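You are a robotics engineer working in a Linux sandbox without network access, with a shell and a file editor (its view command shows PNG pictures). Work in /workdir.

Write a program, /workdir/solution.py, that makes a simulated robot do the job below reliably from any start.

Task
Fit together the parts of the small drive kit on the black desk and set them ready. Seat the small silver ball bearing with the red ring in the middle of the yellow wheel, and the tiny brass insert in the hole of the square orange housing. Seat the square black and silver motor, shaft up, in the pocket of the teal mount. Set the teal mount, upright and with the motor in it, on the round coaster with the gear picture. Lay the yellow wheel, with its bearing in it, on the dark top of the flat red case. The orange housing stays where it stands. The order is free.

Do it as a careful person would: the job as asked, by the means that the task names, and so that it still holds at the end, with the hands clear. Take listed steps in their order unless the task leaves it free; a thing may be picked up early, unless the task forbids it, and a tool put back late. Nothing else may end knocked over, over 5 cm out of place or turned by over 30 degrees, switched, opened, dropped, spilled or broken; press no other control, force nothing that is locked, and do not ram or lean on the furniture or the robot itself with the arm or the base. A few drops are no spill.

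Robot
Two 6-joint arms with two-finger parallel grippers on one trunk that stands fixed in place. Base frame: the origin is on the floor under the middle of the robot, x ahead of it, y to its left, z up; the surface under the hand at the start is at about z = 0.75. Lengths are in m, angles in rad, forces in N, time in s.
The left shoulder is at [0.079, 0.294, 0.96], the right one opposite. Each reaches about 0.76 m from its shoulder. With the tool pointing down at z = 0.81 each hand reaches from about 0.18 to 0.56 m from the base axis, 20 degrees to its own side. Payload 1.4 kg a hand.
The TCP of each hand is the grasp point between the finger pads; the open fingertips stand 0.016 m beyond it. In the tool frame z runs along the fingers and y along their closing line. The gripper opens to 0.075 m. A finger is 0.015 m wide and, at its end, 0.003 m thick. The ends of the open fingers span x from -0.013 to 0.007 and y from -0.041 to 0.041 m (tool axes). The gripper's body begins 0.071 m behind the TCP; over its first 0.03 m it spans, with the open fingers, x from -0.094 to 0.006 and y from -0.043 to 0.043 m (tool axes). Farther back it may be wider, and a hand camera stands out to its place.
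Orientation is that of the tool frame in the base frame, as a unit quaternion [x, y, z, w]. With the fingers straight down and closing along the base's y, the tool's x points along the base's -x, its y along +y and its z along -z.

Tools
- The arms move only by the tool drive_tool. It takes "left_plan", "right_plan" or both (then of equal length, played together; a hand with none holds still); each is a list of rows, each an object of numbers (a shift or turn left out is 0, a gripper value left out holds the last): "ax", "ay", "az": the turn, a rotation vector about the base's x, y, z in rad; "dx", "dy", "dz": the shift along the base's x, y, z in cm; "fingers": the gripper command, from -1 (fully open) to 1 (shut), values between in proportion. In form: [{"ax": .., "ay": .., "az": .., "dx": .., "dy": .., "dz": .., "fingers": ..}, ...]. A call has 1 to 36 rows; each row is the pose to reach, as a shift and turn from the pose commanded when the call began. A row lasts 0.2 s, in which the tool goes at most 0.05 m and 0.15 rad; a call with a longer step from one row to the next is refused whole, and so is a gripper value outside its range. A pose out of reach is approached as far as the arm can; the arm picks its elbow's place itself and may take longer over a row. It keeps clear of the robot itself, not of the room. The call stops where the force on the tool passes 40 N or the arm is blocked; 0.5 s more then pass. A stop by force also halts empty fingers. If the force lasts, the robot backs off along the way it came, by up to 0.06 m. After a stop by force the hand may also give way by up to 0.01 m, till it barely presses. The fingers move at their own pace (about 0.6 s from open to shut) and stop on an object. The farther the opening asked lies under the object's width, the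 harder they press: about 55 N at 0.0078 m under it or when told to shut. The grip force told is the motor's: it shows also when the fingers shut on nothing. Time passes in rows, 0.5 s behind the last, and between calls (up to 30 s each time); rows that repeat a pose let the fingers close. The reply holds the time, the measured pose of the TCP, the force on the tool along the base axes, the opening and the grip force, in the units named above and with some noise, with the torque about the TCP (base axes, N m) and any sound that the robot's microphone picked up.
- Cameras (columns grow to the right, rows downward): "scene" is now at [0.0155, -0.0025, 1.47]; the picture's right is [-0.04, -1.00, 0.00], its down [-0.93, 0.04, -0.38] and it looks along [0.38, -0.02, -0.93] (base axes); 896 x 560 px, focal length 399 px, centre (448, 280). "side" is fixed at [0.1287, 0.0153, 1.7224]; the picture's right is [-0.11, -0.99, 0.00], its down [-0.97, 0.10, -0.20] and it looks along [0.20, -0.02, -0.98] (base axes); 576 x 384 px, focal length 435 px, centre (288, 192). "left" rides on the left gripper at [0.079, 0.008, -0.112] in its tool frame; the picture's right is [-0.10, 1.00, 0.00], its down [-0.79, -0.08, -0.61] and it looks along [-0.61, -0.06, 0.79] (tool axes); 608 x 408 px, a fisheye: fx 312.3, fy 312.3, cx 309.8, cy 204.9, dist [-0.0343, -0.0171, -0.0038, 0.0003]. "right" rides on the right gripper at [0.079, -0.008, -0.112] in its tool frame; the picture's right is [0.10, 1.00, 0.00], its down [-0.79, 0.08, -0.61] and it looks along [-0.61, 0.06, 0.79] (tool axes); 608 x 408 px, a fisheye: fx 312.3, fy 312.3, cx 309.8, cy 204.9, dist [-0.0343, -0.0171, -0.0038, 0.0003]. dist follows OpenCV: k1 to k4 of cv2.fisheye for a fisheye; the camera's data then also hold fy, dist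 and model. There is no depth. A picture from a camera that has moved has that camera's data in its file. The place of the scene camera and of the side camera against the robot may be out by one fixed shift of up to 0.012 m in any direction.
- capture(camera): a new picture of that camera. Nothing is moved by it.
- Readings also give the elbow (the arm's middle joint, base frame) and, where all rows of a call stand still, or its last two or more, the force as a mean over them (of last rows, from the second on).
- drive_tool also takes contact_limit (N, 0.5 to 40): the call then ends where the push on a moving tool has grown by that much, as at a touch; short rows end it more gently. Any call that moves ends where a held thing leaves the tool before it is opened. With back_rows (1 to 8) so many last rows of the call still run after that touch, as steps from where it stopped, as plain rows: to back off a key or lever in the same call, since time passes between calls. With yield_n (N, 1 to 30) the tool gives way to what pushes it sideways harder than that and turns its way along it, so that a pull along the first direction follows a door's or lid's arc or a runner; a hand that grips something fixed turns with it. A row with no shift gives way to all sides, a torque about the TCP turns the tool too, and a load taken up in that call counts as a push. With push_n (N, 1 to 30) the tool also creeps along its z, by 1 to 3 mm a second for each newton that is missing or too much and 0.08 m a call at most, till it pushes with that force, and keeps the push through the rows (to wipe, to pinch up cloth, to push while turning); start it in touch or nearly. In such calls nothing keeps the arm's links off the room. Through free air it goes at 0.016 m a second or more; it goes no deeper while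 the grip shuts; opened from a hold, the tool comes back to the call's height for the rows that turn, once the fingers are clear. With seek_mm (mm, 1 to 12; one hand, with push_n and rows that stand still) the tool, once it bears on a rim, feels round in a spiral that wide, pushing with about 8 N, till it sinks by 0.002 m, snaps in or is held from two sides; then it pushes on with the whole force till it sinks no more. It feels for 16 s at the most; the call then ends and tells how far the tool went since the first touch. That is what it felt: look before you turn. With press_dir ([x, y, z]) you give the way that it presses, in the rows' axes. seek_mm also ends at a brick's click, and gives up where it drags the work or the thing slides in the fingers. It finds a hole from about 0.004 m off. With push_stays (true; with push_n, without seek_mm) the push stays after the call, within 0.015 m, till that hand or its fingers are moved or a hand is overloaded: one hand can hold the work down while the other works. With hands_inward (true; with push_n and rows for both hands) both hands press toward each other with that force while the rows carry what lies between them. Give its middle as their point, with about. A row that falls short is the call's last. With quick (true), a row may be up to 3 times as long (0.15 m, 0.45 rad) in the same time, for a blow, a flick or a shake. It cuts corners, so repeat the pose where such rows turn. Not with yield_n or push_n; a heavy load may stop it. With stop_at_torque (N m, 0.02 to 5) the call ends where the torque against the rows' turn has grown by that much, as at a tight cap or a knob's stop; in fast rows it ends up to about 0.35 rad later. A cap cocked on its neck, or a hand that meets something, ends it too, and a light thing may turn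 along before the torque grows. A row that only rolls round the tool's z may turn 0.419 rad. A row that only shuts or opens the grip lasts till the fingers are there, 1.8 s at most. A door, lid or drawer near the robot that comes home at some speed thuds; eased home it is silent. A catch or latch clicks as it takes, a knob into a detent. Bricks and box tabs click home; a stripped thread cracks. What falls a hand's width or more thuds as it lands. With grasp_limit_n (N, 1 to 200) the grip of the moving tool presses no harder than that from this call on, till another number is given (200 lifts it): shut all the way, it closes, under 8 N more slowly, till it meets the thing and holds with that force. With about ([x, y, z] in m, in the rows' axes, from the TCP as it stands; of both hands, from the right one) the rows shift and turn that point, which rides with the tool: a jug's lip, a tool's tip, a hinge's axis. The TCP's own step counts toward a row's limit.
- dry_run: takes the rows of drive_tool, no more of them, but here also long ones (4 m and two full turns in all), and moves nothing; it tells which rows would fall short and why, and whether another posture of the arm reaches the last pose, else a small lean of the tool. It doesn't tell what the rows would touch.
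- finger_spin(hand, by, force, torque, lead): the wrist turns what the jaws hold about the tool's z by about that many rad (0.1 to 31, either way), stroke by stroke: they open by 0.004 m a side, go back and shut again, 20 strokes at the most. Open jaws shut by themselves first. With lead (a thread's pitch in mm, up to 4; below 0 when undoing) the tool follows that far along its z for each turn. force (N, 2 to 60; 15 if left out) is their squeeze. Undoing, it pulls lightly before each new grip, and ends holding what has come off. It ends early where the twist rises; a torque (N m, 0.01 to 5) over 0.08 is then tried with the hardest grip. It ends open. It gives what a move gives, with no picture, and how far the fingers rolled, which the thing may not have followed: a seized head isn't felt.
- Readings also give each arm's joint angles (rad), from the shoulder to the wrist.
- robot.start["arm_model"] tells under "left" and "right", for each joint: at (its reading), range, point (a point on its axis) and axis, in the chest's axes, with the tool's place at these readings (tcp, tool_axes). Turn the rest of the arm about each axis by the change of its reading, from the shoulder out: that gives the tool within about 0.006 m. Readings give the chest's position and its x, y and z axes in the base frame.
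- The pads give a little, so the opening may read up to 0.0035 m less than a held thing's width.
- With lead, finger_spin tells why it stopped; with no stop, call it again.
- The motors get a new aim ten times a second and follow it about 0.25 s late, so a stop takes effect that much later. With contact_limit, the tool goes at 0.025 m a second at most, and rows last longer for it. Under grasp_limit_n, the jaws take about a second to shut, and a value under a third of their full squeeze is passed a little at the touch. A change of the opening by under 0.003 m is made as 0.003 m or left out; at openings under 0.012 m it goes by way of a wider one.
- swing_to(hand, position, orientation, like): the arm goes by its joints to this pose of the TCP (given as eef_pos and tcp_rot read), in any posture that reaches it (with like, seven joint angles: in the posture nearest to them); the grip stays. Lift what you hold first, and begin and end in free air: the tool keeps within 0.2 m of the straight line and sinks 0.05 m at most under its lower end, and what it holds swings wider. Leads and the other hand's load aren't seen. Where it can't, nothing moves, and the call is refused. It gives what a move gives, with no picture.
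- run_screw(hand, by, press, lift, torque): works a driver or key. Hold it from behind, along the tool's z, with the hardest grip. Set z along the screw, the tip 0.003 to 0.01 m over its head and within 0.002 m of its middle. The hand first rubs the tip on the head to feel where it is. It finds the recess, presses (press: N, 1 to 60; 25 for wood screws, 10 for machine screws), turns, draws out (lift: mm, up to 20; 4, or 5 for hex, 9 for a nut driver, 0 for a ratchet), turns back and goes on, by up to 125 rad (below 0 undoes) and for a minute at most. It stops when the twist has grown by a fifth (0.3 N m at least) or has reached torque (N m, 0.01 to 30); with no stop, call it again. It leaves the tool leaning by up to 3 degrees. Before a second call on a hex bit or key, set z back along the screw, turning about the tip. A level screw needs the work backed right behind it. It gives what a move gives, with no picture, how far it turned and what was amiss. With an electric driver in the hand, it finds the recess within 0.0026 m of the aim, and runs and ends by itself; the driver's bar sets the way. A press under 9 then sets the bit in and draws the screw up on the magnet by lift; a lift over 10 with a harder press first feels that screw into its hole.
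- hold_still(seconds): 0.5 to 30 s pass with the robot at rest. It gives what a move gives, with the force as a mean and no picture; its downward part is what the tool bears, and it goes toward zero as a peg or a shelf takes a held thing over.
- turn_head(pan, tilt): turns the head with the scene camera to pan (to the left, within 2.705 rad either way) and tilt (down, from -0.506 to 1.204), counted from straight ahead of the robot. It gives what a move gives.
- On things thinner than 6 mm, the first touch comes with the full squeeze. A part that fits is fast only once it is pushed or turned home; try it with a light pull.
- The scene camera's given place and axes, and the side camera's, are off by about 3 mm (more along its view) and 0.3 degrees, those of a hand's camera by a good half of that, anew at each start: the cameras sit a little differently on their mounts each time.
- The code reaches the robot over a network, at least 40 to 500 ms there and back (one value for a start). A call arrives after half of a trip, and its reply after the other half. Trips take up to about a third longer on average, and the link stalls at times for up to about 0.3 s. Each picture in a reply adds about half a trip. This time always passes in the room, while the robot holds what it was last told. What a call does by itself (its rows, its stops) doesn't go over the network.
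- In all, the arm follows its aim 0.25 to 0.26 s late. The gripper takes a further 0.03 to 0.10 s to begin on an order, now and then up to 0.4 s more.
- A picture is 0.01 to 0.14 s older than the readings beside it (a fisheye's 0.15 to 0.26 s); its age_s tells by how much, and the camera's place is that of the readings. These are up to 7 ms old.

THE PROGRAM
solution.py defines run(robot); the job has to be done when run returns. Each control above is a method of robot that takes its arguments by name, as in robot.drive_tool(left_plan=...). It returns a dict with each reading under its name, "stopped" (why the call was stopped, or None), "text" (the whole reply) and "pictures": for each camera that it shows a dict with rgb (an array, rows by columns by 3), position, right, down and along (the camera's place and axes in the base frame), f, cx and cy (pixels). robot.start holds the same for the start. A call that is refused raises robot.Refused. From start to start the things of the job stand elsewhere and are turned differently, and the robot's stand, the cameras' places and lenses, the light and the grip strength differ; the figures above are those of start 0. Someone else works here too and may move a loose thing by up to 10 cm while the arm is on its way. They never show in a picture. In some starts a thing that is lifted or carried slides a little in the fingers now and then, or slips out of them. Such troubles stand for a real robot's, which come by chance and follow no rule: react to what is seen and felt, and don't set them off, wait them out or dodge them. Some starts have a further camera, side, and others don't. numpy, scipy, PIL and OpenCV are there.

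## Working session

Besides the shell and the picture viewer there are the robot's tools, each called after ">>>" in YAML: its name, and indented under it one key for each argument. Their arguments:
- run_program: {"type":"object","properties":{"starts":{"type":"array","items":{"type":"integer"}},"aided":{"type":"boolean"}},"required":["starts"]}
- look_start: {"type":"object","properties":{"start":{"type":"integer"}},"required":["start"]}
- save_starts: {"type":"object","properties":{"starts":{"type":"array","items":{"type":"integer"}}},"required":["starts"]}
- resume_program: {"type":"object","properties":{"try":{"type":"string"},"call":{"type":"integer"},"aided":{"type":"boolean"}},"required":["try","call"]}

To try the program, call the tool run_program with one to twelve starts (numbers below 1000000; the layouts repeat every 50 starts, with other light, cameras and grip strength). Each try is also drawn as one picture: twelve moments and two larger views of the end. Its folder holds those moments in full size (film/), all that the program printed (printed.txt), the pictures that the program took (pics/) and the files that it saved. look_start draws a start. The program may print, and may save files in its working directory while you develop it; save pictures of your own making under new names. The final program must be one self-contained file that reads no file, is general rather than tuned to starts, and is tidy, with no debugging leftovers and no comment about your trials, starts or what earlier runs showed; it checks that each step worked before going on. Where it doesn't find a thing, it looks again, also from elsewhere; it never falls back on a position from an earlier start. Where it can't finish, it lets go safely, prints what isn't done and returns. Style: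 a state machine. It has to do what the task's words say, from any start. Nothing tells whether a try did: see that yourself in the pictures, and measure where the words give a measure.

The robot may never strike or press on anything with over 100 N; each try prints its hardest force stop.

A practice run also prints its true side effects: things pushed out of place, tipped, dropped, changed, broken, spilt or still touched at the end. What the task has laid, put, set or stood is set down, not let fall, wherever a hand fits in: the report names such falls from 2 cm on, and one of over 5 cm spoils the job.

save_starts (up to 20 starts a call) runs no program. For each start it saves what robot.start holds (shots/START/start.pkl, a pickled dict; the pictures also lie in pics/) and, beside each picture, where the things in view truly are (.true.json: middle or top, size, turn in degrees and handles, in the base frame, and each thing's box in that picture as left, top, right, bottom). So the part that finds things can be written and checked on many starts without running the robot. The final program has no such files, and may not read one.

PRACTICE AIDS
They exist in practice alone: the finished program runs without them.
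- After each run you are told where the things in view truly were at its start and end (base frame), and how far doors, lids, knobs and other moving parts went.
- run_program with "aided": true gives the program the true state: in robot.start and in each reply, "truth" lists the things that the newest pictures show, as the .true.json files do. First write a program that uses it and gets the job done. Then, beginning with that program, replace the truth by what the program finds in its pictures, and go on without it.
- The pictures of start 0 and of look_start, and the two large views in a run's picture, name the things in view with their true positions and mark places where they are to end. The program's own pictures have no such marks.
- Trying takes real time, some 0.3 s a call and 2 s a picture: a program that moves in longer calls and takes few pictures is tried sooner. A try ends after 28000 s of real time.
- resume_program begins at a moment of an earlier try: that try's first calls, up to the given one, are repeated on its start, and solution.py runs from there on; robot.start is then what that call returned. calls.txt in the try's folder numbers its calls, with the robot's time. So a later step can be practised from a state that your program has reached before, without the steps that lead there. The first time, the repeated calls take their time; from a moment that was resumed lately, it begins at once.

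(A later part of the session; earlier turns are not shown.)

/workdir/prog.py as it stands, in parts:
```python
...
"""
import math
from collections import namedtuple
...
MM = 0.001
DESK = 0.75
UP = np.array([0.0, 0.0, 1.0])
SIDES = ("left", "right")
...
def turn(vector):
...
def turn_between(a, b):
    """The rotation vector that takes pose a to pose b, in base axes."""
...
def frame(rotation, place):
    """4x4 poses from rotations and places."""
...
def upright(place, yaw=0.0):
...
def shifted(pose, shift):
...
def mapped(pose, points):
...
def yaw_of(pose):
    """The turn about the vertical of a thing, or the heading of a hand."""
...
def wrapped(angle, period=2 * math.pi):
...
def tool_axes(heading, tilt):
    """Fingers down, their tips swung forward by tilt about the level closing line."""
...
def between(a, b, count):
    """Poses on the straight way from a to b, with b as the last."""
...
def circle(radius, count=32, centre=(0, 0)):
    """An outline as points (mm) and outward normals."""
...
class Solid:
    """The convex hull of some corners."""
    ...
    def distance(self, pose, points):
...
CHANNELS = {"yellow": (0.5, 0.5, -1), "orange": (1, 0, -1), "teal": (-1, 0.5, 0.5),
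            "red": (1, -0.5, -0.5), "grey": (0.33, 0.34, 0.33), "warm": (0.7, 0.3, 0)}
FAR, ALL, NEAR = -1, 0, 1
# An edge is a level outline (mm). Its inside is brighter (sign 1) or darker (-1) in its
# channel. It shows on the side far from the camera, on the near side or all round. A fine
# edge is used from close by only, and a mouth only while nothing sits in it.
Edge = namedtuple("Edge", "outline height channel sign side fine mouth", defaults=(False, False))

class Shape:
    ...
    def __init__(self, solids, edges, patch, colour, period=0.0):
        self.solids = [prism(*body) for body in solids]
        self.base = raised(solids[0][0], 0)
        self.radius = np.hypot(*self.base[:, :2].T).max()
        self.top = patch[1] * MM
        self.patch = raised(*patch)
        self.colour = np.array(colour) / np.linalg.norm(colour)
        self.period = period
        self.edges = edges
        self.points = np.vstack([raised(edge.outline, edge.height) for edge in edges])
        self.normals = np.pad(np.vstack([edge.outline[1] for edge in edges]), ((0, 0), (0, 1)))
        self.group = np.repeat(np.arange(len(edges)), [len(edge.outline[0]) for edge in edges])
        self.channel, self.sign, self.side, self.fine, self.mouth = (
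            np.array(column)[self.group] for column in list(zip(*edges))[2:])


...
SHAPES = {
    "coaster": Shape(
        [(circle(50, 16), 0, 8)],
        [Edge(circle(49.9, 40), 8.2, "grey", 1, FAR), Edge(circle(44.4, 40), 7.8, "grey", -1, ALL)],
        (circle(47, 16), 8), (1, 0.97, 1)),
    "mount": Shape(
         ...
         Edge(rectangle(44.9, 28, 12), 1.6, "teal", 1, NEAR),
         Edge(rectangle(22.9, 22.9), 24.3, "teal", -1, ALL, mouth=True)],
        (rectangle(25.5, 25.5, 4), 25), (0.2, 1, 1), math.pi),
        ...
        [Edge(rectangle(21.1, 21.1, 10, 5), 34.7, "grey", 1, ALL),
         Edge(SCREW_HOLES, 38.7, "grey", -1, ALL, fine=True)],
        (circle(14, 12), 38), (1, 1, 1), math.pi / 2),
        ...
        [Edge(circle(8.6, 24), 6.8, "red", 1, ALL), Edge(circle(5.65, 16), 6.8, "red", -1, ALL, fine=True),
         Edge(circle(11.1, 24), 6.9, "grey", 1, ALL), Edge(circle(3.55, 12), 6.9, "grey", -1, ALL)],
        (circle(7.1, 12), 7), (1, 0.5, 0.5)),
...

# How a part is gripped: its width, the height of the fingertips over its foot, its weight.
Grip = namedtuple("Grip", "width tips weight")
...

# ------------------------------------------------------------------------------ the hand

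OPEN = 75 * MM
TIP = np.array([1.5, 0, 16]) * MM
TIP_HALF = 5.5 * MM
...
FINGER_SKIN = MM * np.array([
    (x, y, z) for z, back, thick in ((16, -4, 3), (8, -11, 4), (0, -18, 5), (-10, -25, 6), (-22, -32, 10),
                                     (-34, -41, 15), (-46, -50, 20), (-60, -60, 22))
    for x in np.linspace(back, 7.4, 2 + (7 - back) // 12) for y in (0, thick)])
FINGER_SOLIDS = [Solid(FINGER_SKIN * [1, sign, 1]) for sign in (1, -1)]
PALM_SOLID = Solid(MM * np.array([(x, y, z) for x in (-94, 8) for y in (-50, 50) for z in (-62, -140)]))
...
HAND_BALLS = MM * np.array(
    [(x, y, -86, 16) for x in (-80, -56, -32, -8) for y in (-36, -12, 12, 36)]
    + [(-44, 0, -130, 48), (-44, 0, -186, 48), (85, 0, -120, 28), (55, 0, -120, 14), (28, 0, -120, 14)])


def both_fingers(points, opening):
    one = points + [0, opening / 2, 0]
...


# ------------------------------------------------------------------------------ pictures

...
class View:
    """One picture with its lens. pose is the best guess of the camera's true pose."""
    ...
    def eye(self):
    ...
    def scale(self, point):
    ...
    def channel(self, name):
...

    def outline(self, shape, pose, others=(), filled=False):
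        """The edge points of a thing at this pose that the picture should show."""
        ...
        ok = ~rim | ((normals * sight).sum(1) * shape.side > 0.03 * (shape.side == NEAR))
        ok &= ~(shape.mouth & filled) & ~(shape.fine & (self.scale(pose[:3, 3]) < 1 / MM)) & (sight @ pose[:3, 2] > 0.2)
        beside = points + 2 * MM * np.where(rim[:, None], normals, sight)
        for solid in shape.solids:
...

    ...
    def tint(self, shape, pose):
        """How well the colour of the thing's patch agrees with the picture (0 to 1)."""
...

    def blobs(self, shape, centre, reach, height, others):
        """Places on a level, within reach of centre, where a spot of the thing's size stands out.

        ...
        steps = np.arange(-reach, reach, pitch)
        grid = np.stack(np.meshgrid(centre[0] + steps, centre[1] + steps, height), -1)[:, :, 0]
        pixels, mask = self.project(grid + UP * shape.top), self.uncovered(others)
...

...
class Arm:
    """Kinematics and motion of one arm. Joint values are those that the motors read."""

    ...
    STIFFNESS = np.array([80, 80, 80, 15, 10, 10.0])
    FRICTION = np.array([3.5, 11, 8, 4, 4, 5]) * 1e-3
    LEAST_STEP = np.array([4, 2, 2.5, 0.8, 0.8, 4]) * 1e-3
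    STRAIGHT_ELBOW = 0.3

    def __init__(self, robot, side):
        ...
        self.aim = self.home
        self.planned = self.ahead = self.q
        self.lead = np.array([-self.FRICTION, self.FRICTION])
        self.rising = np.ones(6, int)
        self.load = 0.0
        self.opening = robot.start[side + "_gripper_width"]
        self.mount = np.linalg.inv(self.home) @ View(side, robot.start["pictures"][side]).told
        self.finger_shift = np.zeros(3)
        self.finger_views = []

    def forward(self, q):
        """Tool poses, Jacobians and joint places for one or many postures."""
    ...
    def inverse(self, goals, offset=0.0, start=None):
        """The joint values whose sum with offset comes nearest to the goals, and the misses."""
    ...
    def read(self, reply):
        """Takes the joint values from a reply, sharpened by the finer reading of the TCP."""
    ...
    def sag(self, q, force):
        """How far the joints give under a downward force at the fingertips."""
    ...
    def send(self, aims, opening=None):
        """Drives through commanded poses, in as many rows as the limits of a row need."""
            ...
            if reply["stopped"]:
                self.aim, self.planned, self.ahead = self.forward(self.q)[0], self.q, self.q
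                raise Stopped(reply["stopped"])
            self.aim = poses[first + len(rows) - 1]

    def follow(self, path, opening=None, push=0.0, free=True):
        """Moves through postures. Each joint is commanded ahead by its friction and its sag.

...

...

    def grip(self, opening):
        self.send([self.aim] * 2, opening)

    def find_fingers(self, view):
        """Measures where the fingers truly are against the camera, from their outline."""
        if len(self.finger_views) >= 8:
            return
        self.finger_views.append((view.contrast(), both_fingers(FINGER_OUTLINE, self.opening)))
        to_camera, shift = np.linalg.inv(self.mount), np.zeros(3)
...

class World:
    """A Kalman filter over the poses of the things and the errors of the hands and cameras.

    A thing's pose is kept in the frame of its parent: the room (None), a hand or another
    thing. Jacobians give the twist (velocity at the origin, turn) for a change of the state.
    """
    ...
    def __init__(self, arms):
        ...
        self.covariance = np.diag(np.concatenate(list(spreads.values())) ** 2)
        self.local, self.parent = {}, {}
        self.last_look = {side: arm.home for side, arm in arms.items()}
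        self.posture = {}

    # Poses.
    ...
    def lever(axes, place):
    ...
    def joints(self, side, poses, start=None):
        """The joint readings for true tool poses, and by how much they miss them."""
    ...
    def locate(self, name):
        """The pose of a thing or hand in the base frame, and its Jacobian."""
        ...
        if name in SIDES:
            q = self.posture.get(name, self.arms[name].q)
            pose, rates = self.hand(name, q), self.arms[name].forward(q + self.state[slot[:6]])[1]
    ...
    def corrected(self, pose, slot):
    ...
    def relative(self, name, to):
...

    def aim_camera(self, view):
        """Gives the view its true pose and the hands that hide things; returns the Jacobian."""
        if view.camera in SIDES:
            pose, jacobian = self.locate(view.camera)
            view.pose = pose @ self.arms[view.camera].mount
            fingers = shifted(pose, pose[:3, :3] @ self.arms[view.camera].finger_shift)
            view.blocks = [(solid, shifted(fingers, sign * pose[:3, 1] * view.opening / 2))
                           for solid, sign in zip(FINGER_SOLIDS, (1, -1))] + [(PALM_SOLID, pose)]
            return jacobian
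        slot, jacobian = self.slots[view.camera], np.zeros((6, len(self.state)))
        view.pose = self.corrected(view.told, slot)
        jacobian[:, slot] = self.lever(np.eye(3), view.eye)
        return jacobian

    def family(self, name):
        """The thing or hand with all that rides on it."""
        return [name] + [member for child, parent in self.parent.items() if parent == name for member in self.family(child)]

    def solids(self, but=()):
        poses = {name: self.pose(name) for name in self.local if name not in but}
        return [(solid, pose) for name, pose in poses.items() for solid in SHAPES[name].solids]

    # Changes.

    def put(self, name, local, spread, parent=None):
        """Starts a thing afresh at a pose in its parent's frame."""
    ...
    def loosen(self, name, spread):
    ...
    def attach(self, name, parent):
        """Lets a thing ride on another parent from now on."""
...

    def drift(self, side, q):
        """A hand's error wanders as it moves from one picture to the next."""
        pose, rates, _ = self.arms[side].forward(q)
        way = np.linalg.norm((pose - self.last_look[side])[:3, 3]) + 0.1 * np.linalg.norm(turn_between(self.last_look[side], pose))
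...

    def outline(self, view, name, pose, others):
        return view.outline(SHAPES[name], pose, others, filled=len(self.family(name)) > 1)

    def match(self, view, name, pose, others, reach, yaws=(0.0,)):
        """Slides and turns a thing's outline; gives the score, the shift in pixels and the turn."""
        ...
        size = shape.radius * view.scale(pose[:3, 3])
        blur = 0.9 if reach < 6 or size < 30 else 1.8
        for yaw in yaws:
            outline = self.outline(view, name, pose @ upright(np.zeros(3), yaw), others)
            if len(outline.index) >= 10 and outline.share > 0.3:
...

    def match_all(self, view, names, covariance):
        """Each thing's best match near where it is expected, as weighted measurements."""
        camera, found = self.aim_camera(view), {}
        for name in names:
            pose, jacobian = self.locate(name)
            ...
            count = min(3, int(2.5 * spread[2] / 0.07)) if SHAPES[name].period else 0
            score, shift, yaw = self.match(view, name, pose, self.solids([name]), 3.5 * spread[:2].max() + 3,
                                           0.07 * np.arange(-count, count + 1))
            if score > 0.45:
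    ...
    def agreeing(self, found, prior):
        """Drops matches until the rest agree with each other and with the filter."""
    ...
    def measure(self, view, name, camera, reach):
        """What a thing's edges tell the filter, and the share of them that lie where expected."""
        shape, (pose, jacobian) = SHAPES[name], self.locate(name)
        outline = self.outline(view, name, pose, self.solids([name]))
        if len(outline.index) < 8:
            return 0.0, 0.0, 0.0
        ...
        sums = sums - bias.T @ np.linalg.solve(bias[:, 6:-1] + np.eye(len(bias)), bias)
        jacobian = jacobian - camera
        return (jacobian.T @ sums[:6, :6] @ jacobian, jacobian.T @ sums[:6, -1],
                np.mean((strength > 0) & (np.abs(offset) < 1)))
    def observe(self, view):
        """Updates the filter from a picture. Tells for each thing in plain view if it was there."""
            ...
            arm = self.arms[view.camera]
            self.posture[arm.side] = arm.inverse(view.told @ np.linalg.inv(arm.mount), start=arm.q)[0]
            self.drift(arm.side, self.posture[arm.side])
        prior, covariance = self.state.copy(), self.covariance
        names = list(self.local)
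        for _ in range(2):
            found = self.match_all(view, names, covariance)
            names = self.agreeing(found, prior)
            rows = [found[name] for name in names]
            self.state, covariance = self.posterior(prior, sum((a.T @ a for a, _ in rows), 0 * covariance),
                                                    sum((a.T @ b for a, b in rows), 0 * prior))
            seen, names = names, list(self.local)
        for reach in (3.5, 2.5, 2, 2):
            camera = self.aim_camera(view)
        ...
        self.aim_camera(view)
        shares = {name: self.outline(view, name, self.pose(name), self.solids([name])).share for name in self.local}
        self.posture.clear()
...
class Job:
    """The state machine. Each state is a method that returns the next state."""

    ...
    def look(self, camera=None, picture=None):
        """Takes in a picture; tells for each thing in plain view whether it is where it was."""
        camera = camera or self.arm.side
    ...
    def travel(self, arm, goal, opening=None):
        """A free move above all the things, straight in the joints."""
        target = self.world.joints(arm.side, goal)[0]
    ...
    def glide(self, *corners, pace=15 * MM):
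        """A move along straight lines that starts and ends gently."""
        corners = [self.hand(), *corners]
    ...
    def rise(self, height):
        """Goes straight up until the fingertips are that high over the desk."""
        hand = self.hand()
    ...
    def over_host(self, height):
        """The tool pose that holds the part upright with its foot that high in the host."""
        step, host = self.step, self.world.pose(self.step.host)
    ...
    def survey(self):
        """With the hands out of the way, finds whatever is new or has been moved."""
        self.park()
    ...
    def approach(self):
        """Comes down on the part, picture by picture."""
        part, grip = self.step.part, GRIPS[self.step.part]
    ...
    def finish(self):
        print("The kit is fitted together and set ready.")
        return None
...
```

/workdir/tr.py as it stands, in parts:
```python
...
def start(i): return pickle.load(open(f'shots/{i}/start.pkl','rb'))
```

View /workdir/v/a.png

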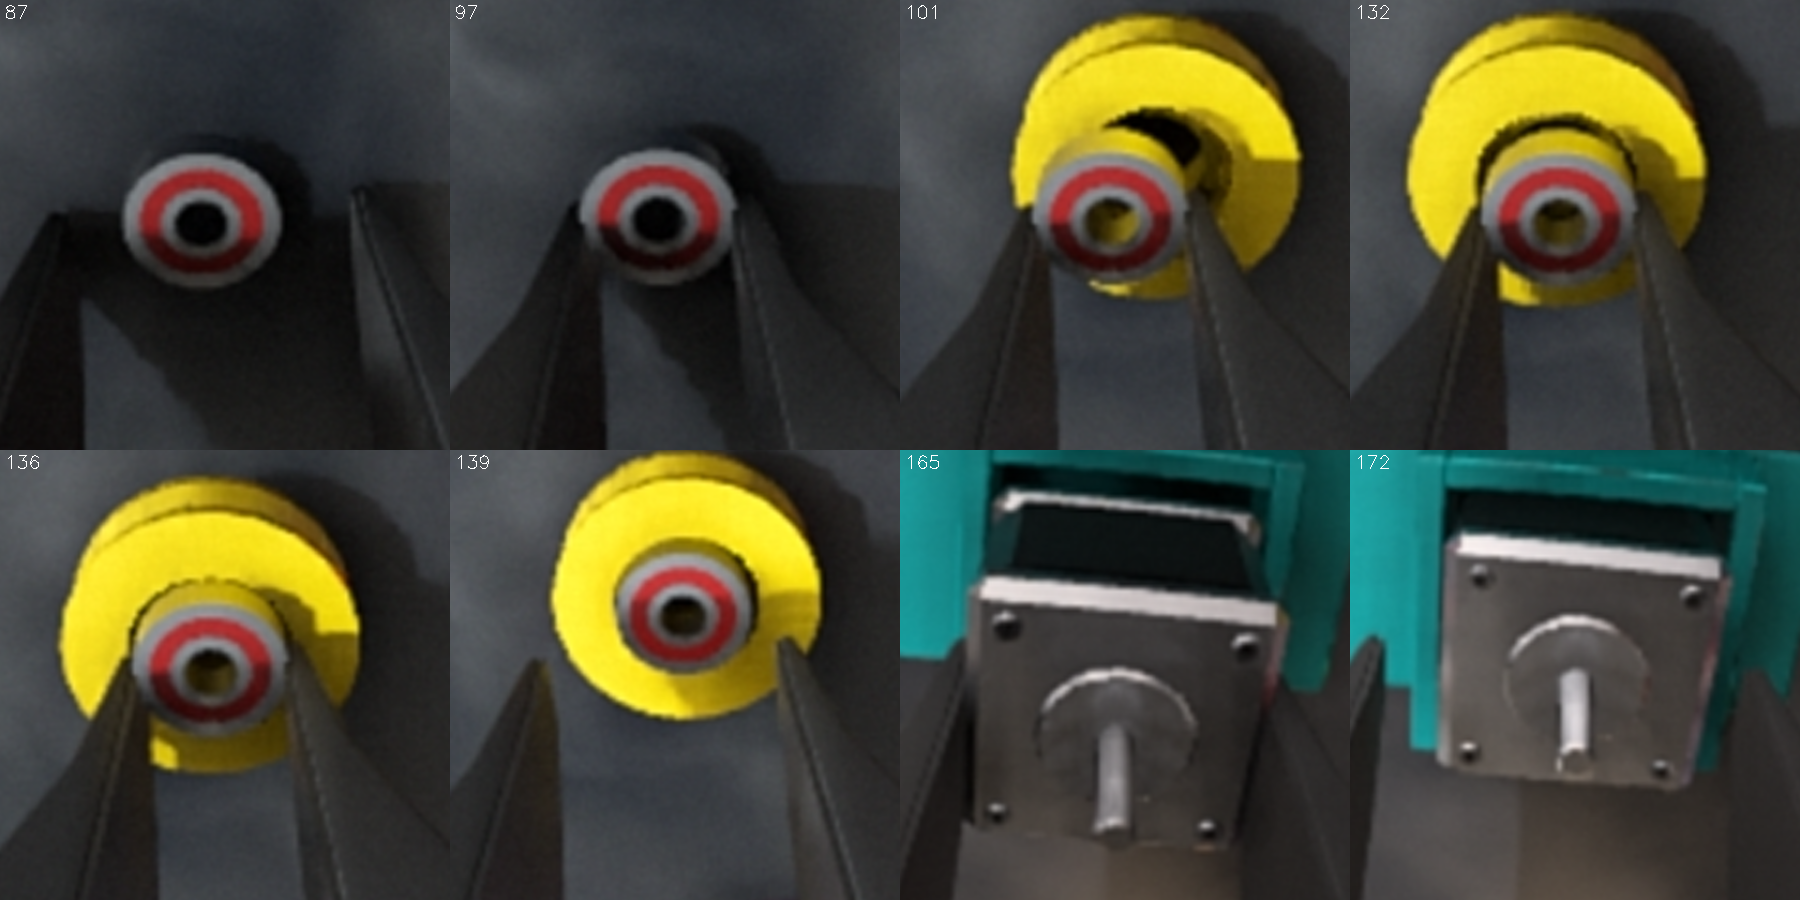

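```bash
cd /workdir && sed -n '45,58p;128,140p' runs/007_start0/calls.txt | cut -c1-150; cat > solution.py <<'E'
import numpy as np
def run(robot):
    def show(tag,o):
        t=[l for l in o['text'].split('\n') if not l.startswith(('right_','left_','chest','head','left j'))]
        print(tag,o['left_eef_pos'],o['left_tcp_rot'],o['left_wrist_force'],o['left_gripper_width'],o['stopped'],t)
    def cap():
        o=robot.capture(camera='left'); print('   ',[(t['name'][-7:],t['centre'],) for t in o['truth'] if t['name'] in('threaded insert','sensor housing','ball bearing','idler wheel')])
    def go(tag,rows,**k): show(tag,robot.drive_tool(left_plan=rows,**k))
    go('still',[{}]); cap(); w=robot.start['left_gripper_width']
    go('seek',[{}]*5,push_n=15,seek_mm=4,press_dir=[0,0,-1]); cap()
    go('still',[{}]*3)
    f=1-2*(w+.010)/.075
    go('open',[{'fingers':f}]*3); cap()
    go('up',[{'dz':1},{'dz':2},{'dz':2}]); cap()
    go('shut',[{'fingers':1 if w<.015 else .68}]*3); cap()
    for n in (5,10,15,20,25,30):
        go('push%d'%n,[{}]*8,push_n=n,press_dir=[0,0,-1]); cap()
    go('up',[{'dz':1},{'dz':2},{'dz':3}]); cap()
E
```

```text
45 63.4 s drive_tool
46 64.6 s drive_tool
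47 65.8 s drive_tool
48 67.1 s drive_tool
49 68.3 s drive_tool
50 68.4 s capture
51 70.5 s drive_tool
52 70.6 s capture
53 72.0 s drive_tool
54 72.1 s capture
55 73.8 s drive_tool
56 75.6 s drive_tool
57 75.7 s capture
58 77.9 s drive_tool
128 161.2 s drive_tool
129 162.4 s drive_tool
130 163.7 s drive_tool
131 164.9 s drive_tool
132 165.0 s capture
133 166.8 s drive_tool
134 166.9 s capture
135 168.4 s drive_tool
136 168.5 s capture
137 170.1 s drive_tool
138 172.0 s drive_tool
139 172.1 s capture
140 174.3 s drive_tool
```

>>> resume_program:
  try: "007_start0"
  call: 49
  aided: true

```text
start 0: the program ran to its end; ended at 109 s after 25 calls; force stops 0; side effects: brass insert is still touched; picture: runs/010_start0/film.png
truly, at the start (base frame, m): ball bearing middle [0.307, 0.181, 0.753], turned -134.0 degrees; idler wheel middle [0.394, 0.058, 0.758], turned -68.0 degrees; threaded insert middle [0.384, -0.027, 0.754], turned 162.0 degrees; sensor housing middle [0.429, 0.165, 0.762], turned -29.0 degrees; stepper motor middle [0.264, -0.134, 0.78], turned -129.0 degrees; motor mount middle [0.402, -0.131, 0.762], turned -97.0 degrees; coaster middle [0.5, -0.02, 0.754], turned 0.0 degrees; memory card case middle [0.54, 0.12, 0.76], turned 102.0 degrees; mouse mat middle [0.432, 0.42, 0.751], turned -48.0 degrees; computer mouse middle [0.47, 0.46, 0.771], turned -40.0 degrees; moon lamp middle [0.685, -0.135, 0.893], turned -60.0 degrees; marker pen middle [0.678, 0.077, 0.845], turned 0.0 degrees; marker pen middle [0.678, 0.043, 0.835], turned 0.0 degrees; marker pen middle [0.712, 0.077, 0.85], turned 0.0 degrees; upright monitor power button middle [0.72, 0.208, 0.809], slid to -0.0 (shut 0.0, open 0.002); pen cup middle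 [0.695, 0.06, 0.802], turned 0.0 degrees
truly, at the end (base frame, m): ball bearing middle [0.307, 0.181, 0.753], turned -134.0 degrees; idler wheel middle [0.394, 0.058, 0.758], turned -68.0 degrees; threaded insert middle [0.43, 0.164, 0.774], turned -140.0 degrees; sensor housing middle [0.429, 0.165, 0.762], turned -29.0 degrees; stepper motor middle [0.264, -0.134, 0.78], turned -129.0 degrees; motor mount middle [0.402, -0.131, 0.762], turned -97.0 degrees; coaster middle [0.5, -0.02, 0.754], turned 0.0 degrees; memory card case middle [0.54, 0.12, 0.76], turned 102.0 degrees; mouse mat middle [0.432, 0.42, 0.751], turned -48.0 degrees; marker pen middle [0.678, 0.077, 0.845], turned 0.0 degrees; marker pen middle [0.678, 0.043, 0.835], turned 0.0 degrees; pen cup middle [0.695, 0.06, 0.802], turned 0.0 degrees; upright monitor power button middle [0.72, 0.208, 0.809], slid to -0.0 (shut 0.0, open 0.002); marker pen middle [0.712, 0.077, 0.85], turned 0.0 degrees; computer mouse middle [0.47, 0.46, 0.771], turned -40.0 degrees; marker pen middle [0.712, 0.043, 0.84], turned 0.0 degrees
truly, parts that move: upright monitor power button slides from 0 (shut) to 2 (open) mm: -0 at the start, -0 to -0 on the way, -0 at the end; wide monitor power button slides from 0 (shut) to 2 (open) mm: -0 at the start, -0 to -0 on the way, -0 at the end; keyboard space key slides from 0 (shut) to 2 (open) mm: -0 at the start, -0 to -0 on the way, -0 at the end; small printer print head slides from -135 (shut) to 5 (open) mm: 0 at the start, 0 to 0 on the way, 0 at the end; small printer arm slides from -112 (shut) to 80 (open) mm: -0.3 at the start, -0.3 to -0.3 on the way, -0.3 at the end; small printer bed slides from -10 (shut) to 120 (open) mm: -0 at the start, -0 to -0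 on the way, -0 at the end
.011] [-2.6, 0.4, 11.6] 0.0176 None ['clock: 90.2']
    [('bearing', [0.307, 0.181, 0.753]), ('r wheel', [0.394, 0.058, 0.758]), (' insert', [0.43, 0.165, 0.774]), ('housing', [0.43, 0.166, 0.762])]
up [0.4327, 0.1646, 0.7902] [0.104, 0.994, -0.026, -0.012] [-1.6, 0.2, 2.1] 0.0176 None ['clock: 91.6']
    [('bearing', [0.307, 0.181, 0.753]), ('r wheel', [0.394, 0.058, 0.758]), (' insert', [0.43, 0.165, 0.774]), ('housing', [0.43, 0.166, 0.762])]
shut [0.4327, 0.1647, 0.7903] [0.103, 0.994, -0.025, -0.011] [-1.3, -0.2, 2.3] 0.0074 None ['clock: 93.2']
    [('bearing', [0.307, 0.181, 0.753]), ('r wheel', [0.394, 0.058, 0.758]), (' insert', [0.43, 0.164, 0.775]), ('housing', [0.429, 0.165, 0.762])]
push5 [0.4328, 0.1647, 0.7898] [0.103, 0.994, -0.025, -0.011] [-0.9, 0.2, 6.0] 0.0074 None ['clock: 95.6']
    [('bearing', [0.307, 0.181, 0.753]), ('r wheel', [0.394, 0.058, 0.758]), (' insert', [0.43, 0.164, 0.774]), ('housing', [0.429, 0.165, 0.762])]
push10 [0.4327, 0.1644, 0.7895] [0.103, 0.994, -0.025, -0.011] [-2.0, 0.7, 10.7] 0.0074 None ['clock: 98.0']
    [('bearing', [0.307, 0.181, 0.753]), ('r wheel', [0.394, 0.058, 0.758]), (' insert', [0.43, 0.164, 0.774]), ('housing', [0.429, 0.165, 0.762])]
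push15 [0.4327, 0.1645, 0.789] [0.103, 0.994, -0.025, -0.011] [-2.9, 0.5, 14.6] 0.0074 None ['clock: 100.4']
    [('bearing', [0.307, 0.181, 0.753]), ('r wheel', [0.394, 0.058, 0.758]), (' insert', [0.43, 0.164, 0.774]), ('housing', [0.429, 0.165, 0.762])]
push20 [0.4328, 0.1644, 0.7883] [0.102, 0.994, -0.025, -0.012] [-4.5, 1.7, 20.3] 0.0074 None ['clock: 102.8']
    [('bearing', [0.307, 0.181, 0.753]), ('r wheel', [0.394, 0.058, 0.758]), (' insert', [0.43, 0.164, 0.774]), ('housing', [0.429, 0.165, 0.762])]
push25 [0.433, 0.1645, 0.7878] [0.102, 0.994, -0.025, -0.013] [-4.7, 1.3, 25.5] 0.0074 None ['clock: 105.3']
    [('bearing', [0.307, 0.181, 0.753]), ('r wheel', [0.394, 0.058, 0.758]), (' insert', [0.43, 0.164, 0.774]), ('housing', [0.429, 0.165, 0.762])]
push30 [0.4331, 0.1644, 0.7875] [0.102, 0.994, -0.025, -0.016] [-5.0, 2.1, 29.0] 0.0076 None ['clock: 107.7']
    [('bearing', [0.307, 0.181, 0.753]), ('r wheel', [0.394, 0.058, 0.758]), (' insert', [0.43, 0.164, 0.774]), ('housing', [0.429, 0.165, 0.762])]
up [0.433, 0.1643, 0.7887] [0.102, 0.994, -0.025, -0.015] [2.9, -0.6, 16.4] 0.0076 None ['clock: 109.1']
    [('bearing', [0.307, 0.181, 0.753]), ('r wheel', [0.394, 0.058, 0.758]), (' insert', [0.43, 0.164, 0.774]), ('housing', [0.429, 0.165, 0.762])]
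```

```bash
cd /workdir && head -12 runs/010_start0/printed.txt | cut -c1-600; ls runs/010_start0/pics
```

```text
still [0.4315, 0.1651, 0.7956] [0.103, 0.994, -0.02, -0.019] [-3.3, 1.2, 0.6] 0.0077 None ['clock: 69.1']
    [('bearing', [0.307, 0.181, 0.753]), ('r wheel', [0.394, 0.058, 0.758]), (' insert', [0.429, 0.166, 0.779]), ('housing', [0.429, 0.165, 0.762])]
seek [0.4322, 0.1648, 0.7895] [0.108, 0.994, -0.024, -0.011] [-4.4, 1.4, 10.4] 0.0077 None ['clock: 87.3', 'the left tool went since the first touch: [-0.0003, -0.0001, 0.0001]']
    [('bearing', [0.307, 0.181, 0.753]), ('r wheel', [0.394, 0.058, 0.758]), (' insert', [0.43, 0.165, 0.775]), ('housing', [0.429, 0.165, 0.762])]
still [0.4324, 0.1652, 0.7896] [0.107, 0.994, -0.025, -0.011] [-1.7, 0.5, 10.7] 0.0077 None ['clock: 88.8']
open [0.4326, 0.1642, 0.7893] [0.107, 0.994, -0.026, -0.011] [-2.6, 0.4, 11.6] 0.0176 None ['clock: 90.2']
    [('bearing', [0.307, 0.181, 0.753]), ('r wheel', [0.394, 0.058, 0.758]), (' insert', [0.43, 0.165, 0.774]), ('housing', [0.43, 0.166, 0.762])]
up [0.4327, 0.1646, 0.7902] [0.104, 0.994, -0.026, -0.012] [-1.6, 0.2, 2.1] 0.0176 None ['clock: 91.6']
    [('bearing', [0.307, 0.181, 0.753]), ('r wheel', [0.394, 0.058, 0.758]), (' insert', [0.43, 0.165, 0.774]), ('housing', [0.43, 0.166, 0.762])]
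shut [0.4327, 0.1647, 0.7903] [0.103, 0.994, -0.025, -0.011] [-1.3, -0.2, 2.3] 0.0074 None ['clock: 93.2']
    [('bearing', [0.307, 0.181, 0.753]), ('r wheel', [0.394, 0.058, 0.758]), (' insert', [0.43, 0.164, 0.775]), ('housing', [0.429, 0.165, 0.762])]
push5 [0.4328, 0.1647, 0.7898] [0.103, 0.994, -0.025, -0.011] [-0.9, 0.2, 6.0] 0.0074 None ['clock: 95.6']
063_left.json
063_left.png
066_left.json
066_left.png
069_left.json
069_left.png
071_left.json
071_left.png
074_left.json
074_left.png
076_left.json
076_left.png
078_left.json
078_left.png
081_left.json
081_left.png
083_left.json
083_left.png
085_left.json
085_left.png
088_left.json
088_left.png
090_left.json
090_left.png
```

```bash
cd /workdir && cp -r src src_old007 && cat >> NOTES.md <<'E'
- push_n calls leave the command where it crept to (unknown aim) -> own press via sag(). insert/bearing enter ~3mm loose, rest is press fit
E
python - <<'E'
import re
p='src/b_things.py'; s=open(p).read()
s=s.replace('''"red": (1, -0.5, -0.5), "grey": (0.33, 0.34, 0.33), "warm": (0.7, 0.3, 0)}''','''"red": (1, -0.5, -0.5), "grey": (0.33, 0.34, 0.33), "warm": (0.7, 0.3, 0), "rust": (1, -1, 0)}''')
s=s.replace('''# channel. It shows on the side far from the camera, on the near side or all round. A fine
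# edge is used from close by only, and a mouth only while nothing sits in it.
Edge = namedtuple("Edge", "outline height channel sign side fine mouth", defaults=(False, False))''','''# channel. It shows on the side far from the camera, on the near side or all round. It counts
# "always", from "close" by, while the thing is "empty", or while it is "apart" from its host
# or "at" it, since bare metal mirrors what is round it.
Edge = namedtuple("Edge", "outline height channel sign side when", defaults=("always",))''')
s=s.replace('''        self.channel, self.sign, self.side, self.fine, self.mouth = (
            np.array(column)[self.group] for column in list(zip(*edges))[2:])''','''        self.channel, self.sign, self.side, self.when = (
            np.array(column)[self.group] for column in list(zip(*edges))[2:])''')
s=s.replace('mouth=True','"empty"').replace('fine=True','"close"')
s=s.replace('''         Edge(circle(11.1, 24), 6.9, "grey", 1, ALL), Edge(circle(3.55, 12), 6.9, "grey", -1, ALL)],''','''         Edge(circle(11.1, 24), 6.9, "grey", 1, ALL, "apart"), Edge(circle(3.55, 12), 6.9, "grey", -1, ALL, "apart"),
         Edge(circle(10.9, 24), 6.9, "yellow", -1, ALL, "at")],''')
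s=s.replace('''        [Edge(circle(4.6, 20), 8.7, "orange", 1, ALL), Edge(circle(1.55, 10), 8.85, "warm", -1, ALL, "close")],''','''        [Edge(circle(4.6, 20), 8.7, "orange", 1, ALL, "apart"), Edge(circle(4.4, 28), 8.9, "rust", -1, ALL, "at")],''')
a=s.index('# How a part is gripped'); b=s.index('# ------------------------------------------------------------------------------ the hand')
s=s[:a]+'''# How a part is gripped: its width, the height of the fingertips over its foot, its weight (N).
Grip = namedtuple("Grip", "width tips weight")
GRIPS = {"insert": Grip(9 * MM, 4 * MM, 0.0), "bearing": Grip(22 * MM, 3.2 * MM, 0.1),
         "motor": Grip(42 * MM, 23 * MM, 2.5), "wheel": Grip(44 * MM, 4 * MM, 0.3),
         "mount": Grip(56 * MM, 9 * MM, 0.4)}

# Where a part goes: the heights of the host's mouth and seat and how far off it may come down.
# A step without a host takes the part to a spot on the desk.
Step = namedtuple("Step", "part host mouth seat play spot", defaults=((0, 0, 0),))
STEPS = (Step("insert", "housing", 23.5 * MM, 15.5 * MM, 0.6 * MM),
         Step("bearing", "wheel", 16 * MM, 9.5 * MM, 0.5 * MM),
         Step("motor", "mount", 25 * MM, 5 * MM, 0.8 * MM),
         Step("wheel", "case", 20.5 * MM, 20.5 * MM, 2 * MM),
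         Step("mount", "coaster", 8 * MM, 8 * MM, 2 * MM))
HOSTS = {step.part: step.host for step in STEPS if step.seat < step.mouth}

# The push fits, with the opening of the fingers whose tips press them home.
PUSH_FITS = {"insert": 0.0, "bearing": 12 * MM}


'''+s[b:]
s=s.replace('''def both_fingers(''','''CUBE = np.array([(x, y, z) for x in (-1, 1) for y in (-1, 1) for z in (-1, 1)])
HAND_SOLID = Solid((HAND_BALLS[:, None, :3] + HAND_BALLS[:, None, 3:] * CUBE).reshape(-1, 3))


def both_fingers(''').replace("(28, 0, -120, 14)])\n\n\nCUBE","(28, 0, -120, 14)])\nCUBE")
open(p,'w').write(s)

p='src/c_view.py'; s=open(p).read()
s=s.replace('def outline(self, shape, pose, others=(), filled=False):','def outline(self, shape, pose, others, conditions):')
s=s.replace('''        ok &= ~(shape.mouth & filled) & ~(shape.fine & (self.scale(pose[:3, 3]) < 1 / MM)) & (sight @ pose[:3, 2] > 0.2)
''','''        conditions = ["always", *conditions] + ["close"] * int(self.scale(pose[:3, 3]) > 1 / MM)
        ok &= np.isin(shape.when, conditions) & (sight @ pose[:3, 2] > 0.2)
''')
open(p,'w').write(s)

p='src/d_arm.py'; s=open(p).read()
s=s.replace('''    FRICTION = np.array([3.5, 11, 8, 4, 4, 5]) * 1e-3
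    LEAST_STEP = np.array([4, 2, 2.5, 0.8, 0.8, 4]) * 1e-3
''','''    FRICTION = np.array([3, 11, 5.5, 4, 4.5, 5]) * 1e-3
''')
s=s.replace('''        self.planned = self.ahead = self.q
        self.lead = np.array([-self.FRICTION, self.FRICTION])
        self.rising = np.ones(6, int)
''','')
s=s.replace('''        self.mount = np.linalg.inv(self.home) @ View(side, robot.start["pictures"][side]).told
        self.finger_shift = np.zeros(3)
        self.finger_views = []
''','''        self.mount = np.linalg.inv(self.home) @ View(side, robot.start["pictures"][side]).told
        self.finger_shift = np.zeros(3)
        self.finger_views = []
''')
s=s.replace('''                self.aim, self.planned, self.ahead = self.forward(self.q)[0], self.q, self.q
''','''                self.aim = self.forward(self.q)[0]
''')
a=s.index('    def follow('); b=s.index('    def grip(')
s=s[:a]+'''    def follow(self, path, opening=None):
        """Moves through postures in free air, each joint commanded ahead by its friction and sag."""
        lead = self.inverse(self.aim, start=self.q)[0] - self.q + self.sag(self.q, self.load)
        lead, last, commands = np.clip(lead, -self.FRICTION, self.FRICTION), self.q, []
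        for q in path:
            moving = np.abs(q - last) > 1.5e-3
            lead, last = np.where(moving, np.sign(q - last) * self.FRICTION, lead), np.where(moving, q, last)
            commands.append(q + lead - self.sag(q, self.load))
        self.send(self.forward(np.clip(commands + commands[-1:], self.low, self.high))[0], opening)
        believed = self.inverse(self.aim, start=self.q)[0] + 0.4 * (self.q - path[-1])
        self.aim = self.forward(believed)[0]

    def nudge(self, shift):
        """Shifts the command without turning it, which the joints follow most finely."""
        count = 2 + int(np.linalg.norm(shift) / (4 * MM))
        goal = shifted(self.aim, shift)
        self.send([*between(self.aim, goal, count), goal])

    def wiggle(self, radius):
        """Feels round in a widening spiral and comes back to its middle."""
        share = np.arange(1, 25) / 24
        spiral = np.c_[np.cos(6 * math.pi * share), np.sin(6 * math.pi * share), 0 * share]
        self.send([*shifted(self.aim, radius * np.sqrt(share)[:, None] * spiral), self.aim, self.aim])

    def press(self, force):
        """Lets the fingertips bear straight down with a force that grows, stays and eases."""
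        aim, command = self.aim, self.inverse(self.aim, start=self.q)[0]
        shares = np.r_[np.arange(1, 11) / 10, [1] * 6, 0.7, 0.4, 0.2]
        commands = np.clip(command + shares[:, None] * self.sag(self.q, force), self.low, self.high)
        self.send([*self.forward(commands)[0], aim])

'''+s[b:]
s=s.replace('''        """Measures where the fingers truly are against the camera, from their outline."""
        if len(self.finger_views) >= 8:
            return
''','''        """Measures where the wide open fingers truly are against the camera, from their outline."""
        if len(self.finger_views) >= 6 or self.opening < OPEN - 5 * MM:
            return
''')
open(p,'w').write(s)

p='src/e_world.py'; s=open(p).read()
s=s.replace('''    A thing's pose is kept in the frame of its parent: the room (None), a hand or another
    thing. Jacobians give''','''    A thing's pose is kept in the frame of its parent: the room (None), a hand or another
    thing; the parent of a thing that has to be searched for is LOST. Jacobians give''').replace("LOST. Jacobians give the twist (velocity at the origin, turn) for a change of the state.","LOST. Jacobians give the twist\n    (velocity at the origin, turn) for a change of the state.")
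s=s.replace('''class World:''','''LOST = "lost"


class World:''')
s=s.replace('''        self.local, self.parent = {}, {}
''','''        self.local, self.parent = {}, dict.fromkeys(SHAPES, LOST)
''').replace('''        self.posture = {}
''','').replace("q = self.posture.get(name, self.arms[name].q)","q = self.arms[name].q")
a=s.index('    def aim_camera('); b=s.index('    def family(')
s=s[:a]+'''    def aim_camera(self, view):
        """Gives the view its true pose and what the robot hides in it; returns the Jacobian."""
        if view.camera in SIDES:
            pose, jacobian = self.locate(view.camera)
            view.pose = pose @ self.arms[view.camera].mount
            view.blocks = self.fingers(view.camera) + [(PALM_SOLID, pose)]
            return jacobian
        slot, jacobian = self.slots[view.camera], np.zeros((6, len(self.state)))
        view.pose = self.corrected(view.told, slot)
        view.blocks = view.blocks or [block for side in SIDES for block in self.limbs(side) + self.fingers(side)]
        jacobian[:, slot] = self.lever(np.eye(3), view.eye)
        return jacobian

    def fingers(self, side):
        arm, pose = self.arms[side], self.pose(side)
        return [(solid, shifted(pose, pose[:3, :3] @ (arm.finger_shift + [0, sign * arm.opening / 2, 0])))
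                for solid, sign in zip(FINGER_SOLIDS, (1, -1))]

    def limbs(self, side):
        pivots = self.arms[side].forward(self.arms[side].q)[2]
        links = [Solid((pivots[ends, None] + 0.04 * CUBE).reshape(-1, 3)) for ends in ([1, 2], [2, 3], [3, 4, 5])]
        return [(link, np.eye(4)) for link in links] + [(HAND_SOLID, self.pose(side))]

'''+s[b:]
s=s.replace('''    def solids(self, but=()):
        poses = {name: self.pose(name) for name in self.local if name not in but}''','''    def known(self):
        return [name for root in (None, *SIDES) for name in self.family(root)[1:]]

    def solids(self, but=()):
        poses = {name: self.pose(name) for name in self.known() if name not in but}''')
s=s.replace('''    def drift(self, side, q):
        """A hand's error wanders as it moves from one picture to the next."""
        pose, rates, _ = self.arms[side].forward(q)''','''    def drift(self, side):
        """A hand's error wanders as it moves from one picture to the next."""
        pose, rates, _ = self.arms[side].forward(self.arms[side].q)''')
s=s.replace('''    def outline(self, view, name, pose, others):
        return view.outline(SHAPES[name], pose, others, filled=len(self.family(name)) > 1)

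    def match(self, view, name, pose, others, reach, yaws=(0.0,)):''','''    def setting(self, name, pose):
        """What may hide a thing at this pose, and the conditions that its edges go by."""
        host, family = HOSTS.get(name), self.family(name)
        at_host = host in self.known() and np.hypot(*(pose - self.pose(host))[:2, 3]) < 14 * MM
        return (self.solids([name] + [host] * int(at_host) + family * (self.parent[name] == LOST)),
                ["at" if at_host else "apart"] + ["empty"] * (len(family) == 1))

    def outline(self, view, name):
        pose = self.pose(name)
        return view.outline(SHAPES[name], pose, *self.setting(name, pose))

    def match(self, view, name, pose, reach, yaws):''')
s=s.replace('''        blur = 0.9 if reach < 6 or size < 30 else 1.8
        for yaw in yaws:
            outline = self.outline(view, name, pose @ upright(np.zeros(3), yaw), others)''','''        blur, setting = 0.9 if reach < 6 or size < 30 else 1.8, self.setting(name, pose)
        for yaw in yaws:
            outline = view.outline(shape, pose @ upright(np.zeros(3), yaw), *setting)''')
s=s.replace('''self.match(view, name, pose, self.solids([name]), 3.5 * spread[:2].max() + 3,
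                                           0.07 * np.arange(-count, count + 1))''','''self.match(view, name, pose, 3.5 * spread[:2].max() + 3, 0.07 * np.arange(-count, count + 1))''')
s=s.replace('''        shape, (pose, jacobian) = SHAPES[name], self.locate(name)
        outline = self.outline(view, name, pose, self.solids([name]))
''','''        shape, outline = SHAPES[name], self.outline(view, name)
''').replace("        jacobian = jacobian - camera\n","        jacobian = self.locate(name)[1] - camera\n")
s=s.replace('''            self.posture[arm.side] = arm.inverse(view.told @ np.linalg.inv(arm.mount), start=arm.q)[0]
            self.drift(arm.side, self.posture[arm.side])
        prior, covariance = self.state.copy(), self.covariance
        names = list(self.local)
        for _ in range(2):
            found = self.match_all(view, names, covariance)
            names = self.agreeing(found, prior)
            rows = [found[name] for name in names]
''','''            arm.q = arm.inverse(view.told @ np.linalg.inv(arm.mount), start=arm.q)[0]
            self.drift(arm.side)
        prior, covariance = self.state.copy(), self.covariance
        for _ in range(2):
            found = self.match_all(view, covariance)
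            seen = self.agreeing(found, prior)
            rows = [found[name] for name in seen]
''').replace('''            seen, names = names, list(self.local)
''','').replace("def match_all(self, view, names, covariance):","def match_all(self, view, covariance):").replace('''        camera, found = self.aim_camera(view), {}
        for name in names:''','''        camera, found = self.aim_camera(view), {}
        for name in self.known():''')
a=s.index('        shares = {name')
s=s[:a]+'''        return {name: name in seen for name in self.known() if name in seen or self.outline(view, name).share > 0.6}

    def search(self, view, name, centre, reach, wrong=()):
        """The best score and pose for a thing that stands on the level of centre, within reach."""
        shape, best = SHAPES[name], (0.0, None)
        yaws = np.arange(0, shape.period, 0.2) if shape.period else [0.0]
        blobs = [(place, merit) for place, merit in view.blobs(shape, centre, reach, self.solids(self.family(name)))
                 if all(np.linalg.norm(place - other) > 15 * MM for other in wrong)]
        for place, merit in blobs[:8]:
            pose = upright(place)
            for slack, trials in ((0.5 * shape.radius, yaws), (0, (-0.07, 0, 0.07) if shape.period else yaws)):
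                score, shift, yaw = self.match(view, name, pose, 3 + slack * view.scale(place), trials)
                rates = view.jacobian(pose[None, :3, 3] + UP * shape.top)[0, :, :2]
                pose = shifted(pose, np.r_[np.linalg.solve(rates, shift), 0]) @ upright(np.zeros(3), yaw)
            best = max(best, (score * merit * view.tint(shape, pose), pose), key=lambda found: found[0])
        return best


'''
open(p,'w').write(s)
p='src/c_view.py'; s=open(p).read()
s=s.replace('def blobs(self, shape, centre, reach, height, others):','def blobs(self, shape, centre, reach, others):').replace('centre[1] + steps, height), -1)','centre[1] + steps, centre[2]), -1)').replace('Places on a level, within reach of centre, where',"Places on the level of centre, within reach, where")
open(p,'w').write(s)
E
cat > src/f_plan.py <<'E'
# ------------------------------------------------------------------------------ planning

Plan = namedtuple("Plan", "cost side tilt heading")


def approach_opening(part):
    return min(OPEN, GRIPS[part].width + 20 * MM)


def release_opening(part):
    return GRIPS[part].width + 12 * MM


def keyed(step):
    """Whether the part goes into its host at quarter turns only."""
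    return step.seat < step.mouth and SHAPES[step.part].period > 0


class Planner:
    """Chooses hands, tilts, headings and ways that are in reach and clear of everything.

    A hold is the pose of the tool in the frame of the part that it grips.
    """

    TILTS = np.radians([0, 8, 15, 20, 25, 30, 34, 38, -10, -20])
    HEADINGS = np.radians(np.arange(-180, 180, 15))
    QUARTERS = np.arange(4) * math.pi / 2
    PLATE_FRONT, PLATE_TOP = 0.16, 0.93
    HEADROOM = DESK + 0.08

    def __init__(self, world):
        self.world = world
        self.back = math.inf

    def grasp(self, side, foot, heading, tilt, tips):
        """Tool poses that grip an upright part with the lowest fingertip corner tips over its foot."""
        axes = tool_axes(heading, tilt)
        tip = foot + UP * (tips + TIP_HALF * abs(math.sin(tilt)))
        return frame(axes, tip - axes @ (TIP + self.world.arms[side].finger_shift))

    def target(self, step):
        return shifted(self.world.pose(step.host), step.spot)

    def release_height(self, side, step, hold):
        """The height of the part's foot in its host when it is seated or the fingertips are down."""
        tips = mapped(hold, TIP + self.world.arms[side].finger_shift)[0, 2] - TIP_HALF * abs(hold[2, 0])
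        return max(step.seat, step.mouth - tips)

    def clearance(self, side, q, poses, opening, but, load=None):
        """The least gap between the hand with its load and the things, the desk and the robot."""
        arm = self.world.arms[side]
        points = mapped(poses, both_fingers(FINGER_SKIN, opening) + arm.finger_shift)
        if load is not None:
            points = np.concatenate([points, load], 1)
        balls = np.concatenate([mapped(poses, HAND_BALLS[:, :3]), arm.forward(q)[2][:, 3:5]], 1)
        radii = np.r_[HAND_BALLS[:, 3], 0.05, 0.04]
        x, z = balls[..., 0], balls[..., 2]
        room = np.minimum.reduce([z - DESK, np.maximum(x - self.PLATE_FRONT, z - self.PLATE_TOP),
                                  np.maximum(self.back - x, self.HEADROOM - z)])
        gap = (room - radii).min(1)
        points, radii = np.concatenate([points, balls], 1), np.r_[np.zeros(points.shape[1]), radii]
        for solid, pose in self.world.solids(but):
            gap = np.minimum(gap, (solid.distance(pose, points) - radii).min(1))
        return gap

    def costs(self, side, poses, opening, but, load=None):
        """How awkward each pose is; inf where it is out of reach or in collision."""
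        arm = self.world.arms[side]
        q, miss = self.world.joints(side, poses)
        margin = np.minimum(q - arm.low, arm.high - q).min(1)
        gap = self.clearance(side, q, poses, opening, but, load)
        cost = (10 * np.maximum(0, 0.15 - margin) + 100 * np.maximum(0, 12 * MM - gap)
                + 0.05 * q[:, 5] ** 2 + 0.3 * np.maximum(0, 1 - q[:, 2]) ** 2)
        return np.where((miss < 0.5 * MM) & (margin > 0.02) & (gap > 1.5 * MM), cost, np.inf)

    def placing(self, side, step, hold):
        """The cost and the part's yaw of the best way to put it in place with this hold."""
        target, but, costs = self.target(step), self.world.family(step.part) + [step.host], []
        yaws = yaw_of(target) + self.QUARTERS if keyed(step) else self.HEADINGS
        for height in (self.release_height(side, step, hold), step.mouth + 15 * MM):
            poses = upright(target[:3, 3] + UP * height, yaws)
            costs.append(self.costs(side, poses @ hold, release_opening(step.part), but, mapped(poses, SHAPES[step.part].base)))
        costs = np.maximum(*costs)
        return costs.min(), yaws[costs.argmin()]

    def plan(self, step):
        """The least awkward way to pick the part for a step, or None."""
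        part, square = self.world.pose(step.part), SHAPES[step.part].period > 0
        headings = yaw_of(part) + self.QUARTERS if square else self.HEADINGS
        best = Plan(math.inf, None, None, None)
        for tilt in self.TILTS:
            for side in SIDES:
                if abs(tilt) >= best.cost:
                    continue
                poses = self.grasp(side, part[:3, 3], headings, tilt, GRIPS[step.part].tips)
                costs = abs(tilt) + np.maximum(*(self.costs(side, shifted(poses, rise * UP), approach_opening(step.part), ())
                                                 for rise in (0, 35 * MM)))
                for k in np.argsort(costs)[:1 + square]:
                    if costs[k] < best.cost:
                        cost = costs[k] + self.placing(side, step, np.linalg.inv(part) @ poses[k])[0]
                        if cost < best.cost:
                            best = Plan(cost, side, tilt, headings[k])
        return best if best.side else None

    def to_desk(self, part, near):
        """A step that takes the part to the nearest roomy spot on the desk."""
        spots = np.array([(x, y, DESK) for x in np.arange(0.3, 0.5, 0.01) for y in np.arange(-0.2, 0.2, 0.01)])
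        room = np.min([solid.distance(pose, spots + 4 * MM * UP) for solid, pose in self.world.solids(self.world.family(part))], 0)
        merit = 4 * np.minimum(room, SHAPES[part].radius + 35 * MM) - np.linalg.norm(spots - near, axis=1)
        return Step(part, None, 0.0, 0.0, 3 * MM, tuple(spots[merit.argmax()]))

    def route(self, side, part, goal):
        """A low, clear way for the held part to the tool pose goal, as a list of corners, or None."""
        arm, start = self.world.arms[side], self.world.pose(side)
        load, but = mapped(self.world.relative(part, side), SHAPES[part].base), self.world.family(part)
        across = np.cross(UP, (goal - start)[:3, 3])
        across /= np.linalg.norm(across) + 1e-9
        swing = wrapped(yaw_of(goal) - yaw_of(start))
        if abs(swing) > 1.5 and swing * (self.world.joints(side, goal)[0][5] - arm.q[5]) < 0:
            swing -= math.copysign(2 * math.pi, swing)
        for rise in np.array([0, 8, 16, 30, 45, 65]) * MM:
            end = shifted(goal, rise * UP)
            begin = shifted(start, (end - start)[2, 3] * UP)
            for aside in (0, 0.05, -0.05, 0.1, -0.1):
                middle = frame(turn(swing / 2 * UP) @ begin[:3, :3], (begin + end)[:3, 3] / 2 + aside * across)
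                poses = np.vstack([between(begin, middle, 14), between(middle, end, 14)])
                q, miss = self.world.joints(side, poses)
                gap = self.clearance(side, q, poses, arm.opening, but, mapped(poses, load))
                if miss.max() < 3 * MM and gap.min() > 9 * MM:
                    return [begin, middle, end]
        return None


E
cat > src/g_job.py <<'E'
# ------------------------------------------------------------------------------- the job

class Job:
    """The state machine. Each state is a method that returns the next state."""

    PARK = {"left": (0.25, 0.42, 0.98), "right": (0.25, -0.42, 0.98)}
    WORK_CENTRE, WORK_REACH = np.array([0.45, 0.0, DESK]), 0.36
    MIDDLE = np.array([0.38, 0.0, DESK])
    HEAD_TILT = 1.05
    HOVER = 85 * MM
    FOUND = (4 * MM, 4 * MM, 0, 0, 0, 0.08)
    PRESS_FORCES = (28, 32, 32)
    TRIES, LOWERINGS, STOPS = 8, 5, 12

    def __init__(self, robot):
        self.robot = robot
        self.arms = {side: Arm(robot, side) for side in SIDES}
        self.world = World(self.arms)
        self.planner = Planner(self.world)
        self.cameras = list(robot.start["pictures"])
        self.checked, self.parked, self.shifted = set(), set(), set()
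        self.wrong = {name: [] for name in SHAPES}
        self.tries = dict.fromkeys(GRIPS, 0)
        self.step = self.plan = self.arm = self.view = self.yaw = None
        self.lowerings = self.presses = self.stops = 0

    def run(self):
        state = self.begin
        while state:
            try:
                state = state()
            except (Stopped, self.robot.Refused):
                self.stops += 1
                state = self.recover if self.stops < 2 * self.STOPS else self.report

    # Knowing.

    def undone(self):
        return [step for step in STEPS if step.part not in self.checked or self.world.parent[step.part] != step.host]

    def missing(self):
        return [name for name in SHAPES if self.world.parent[name] == LOST]

    def held(self):
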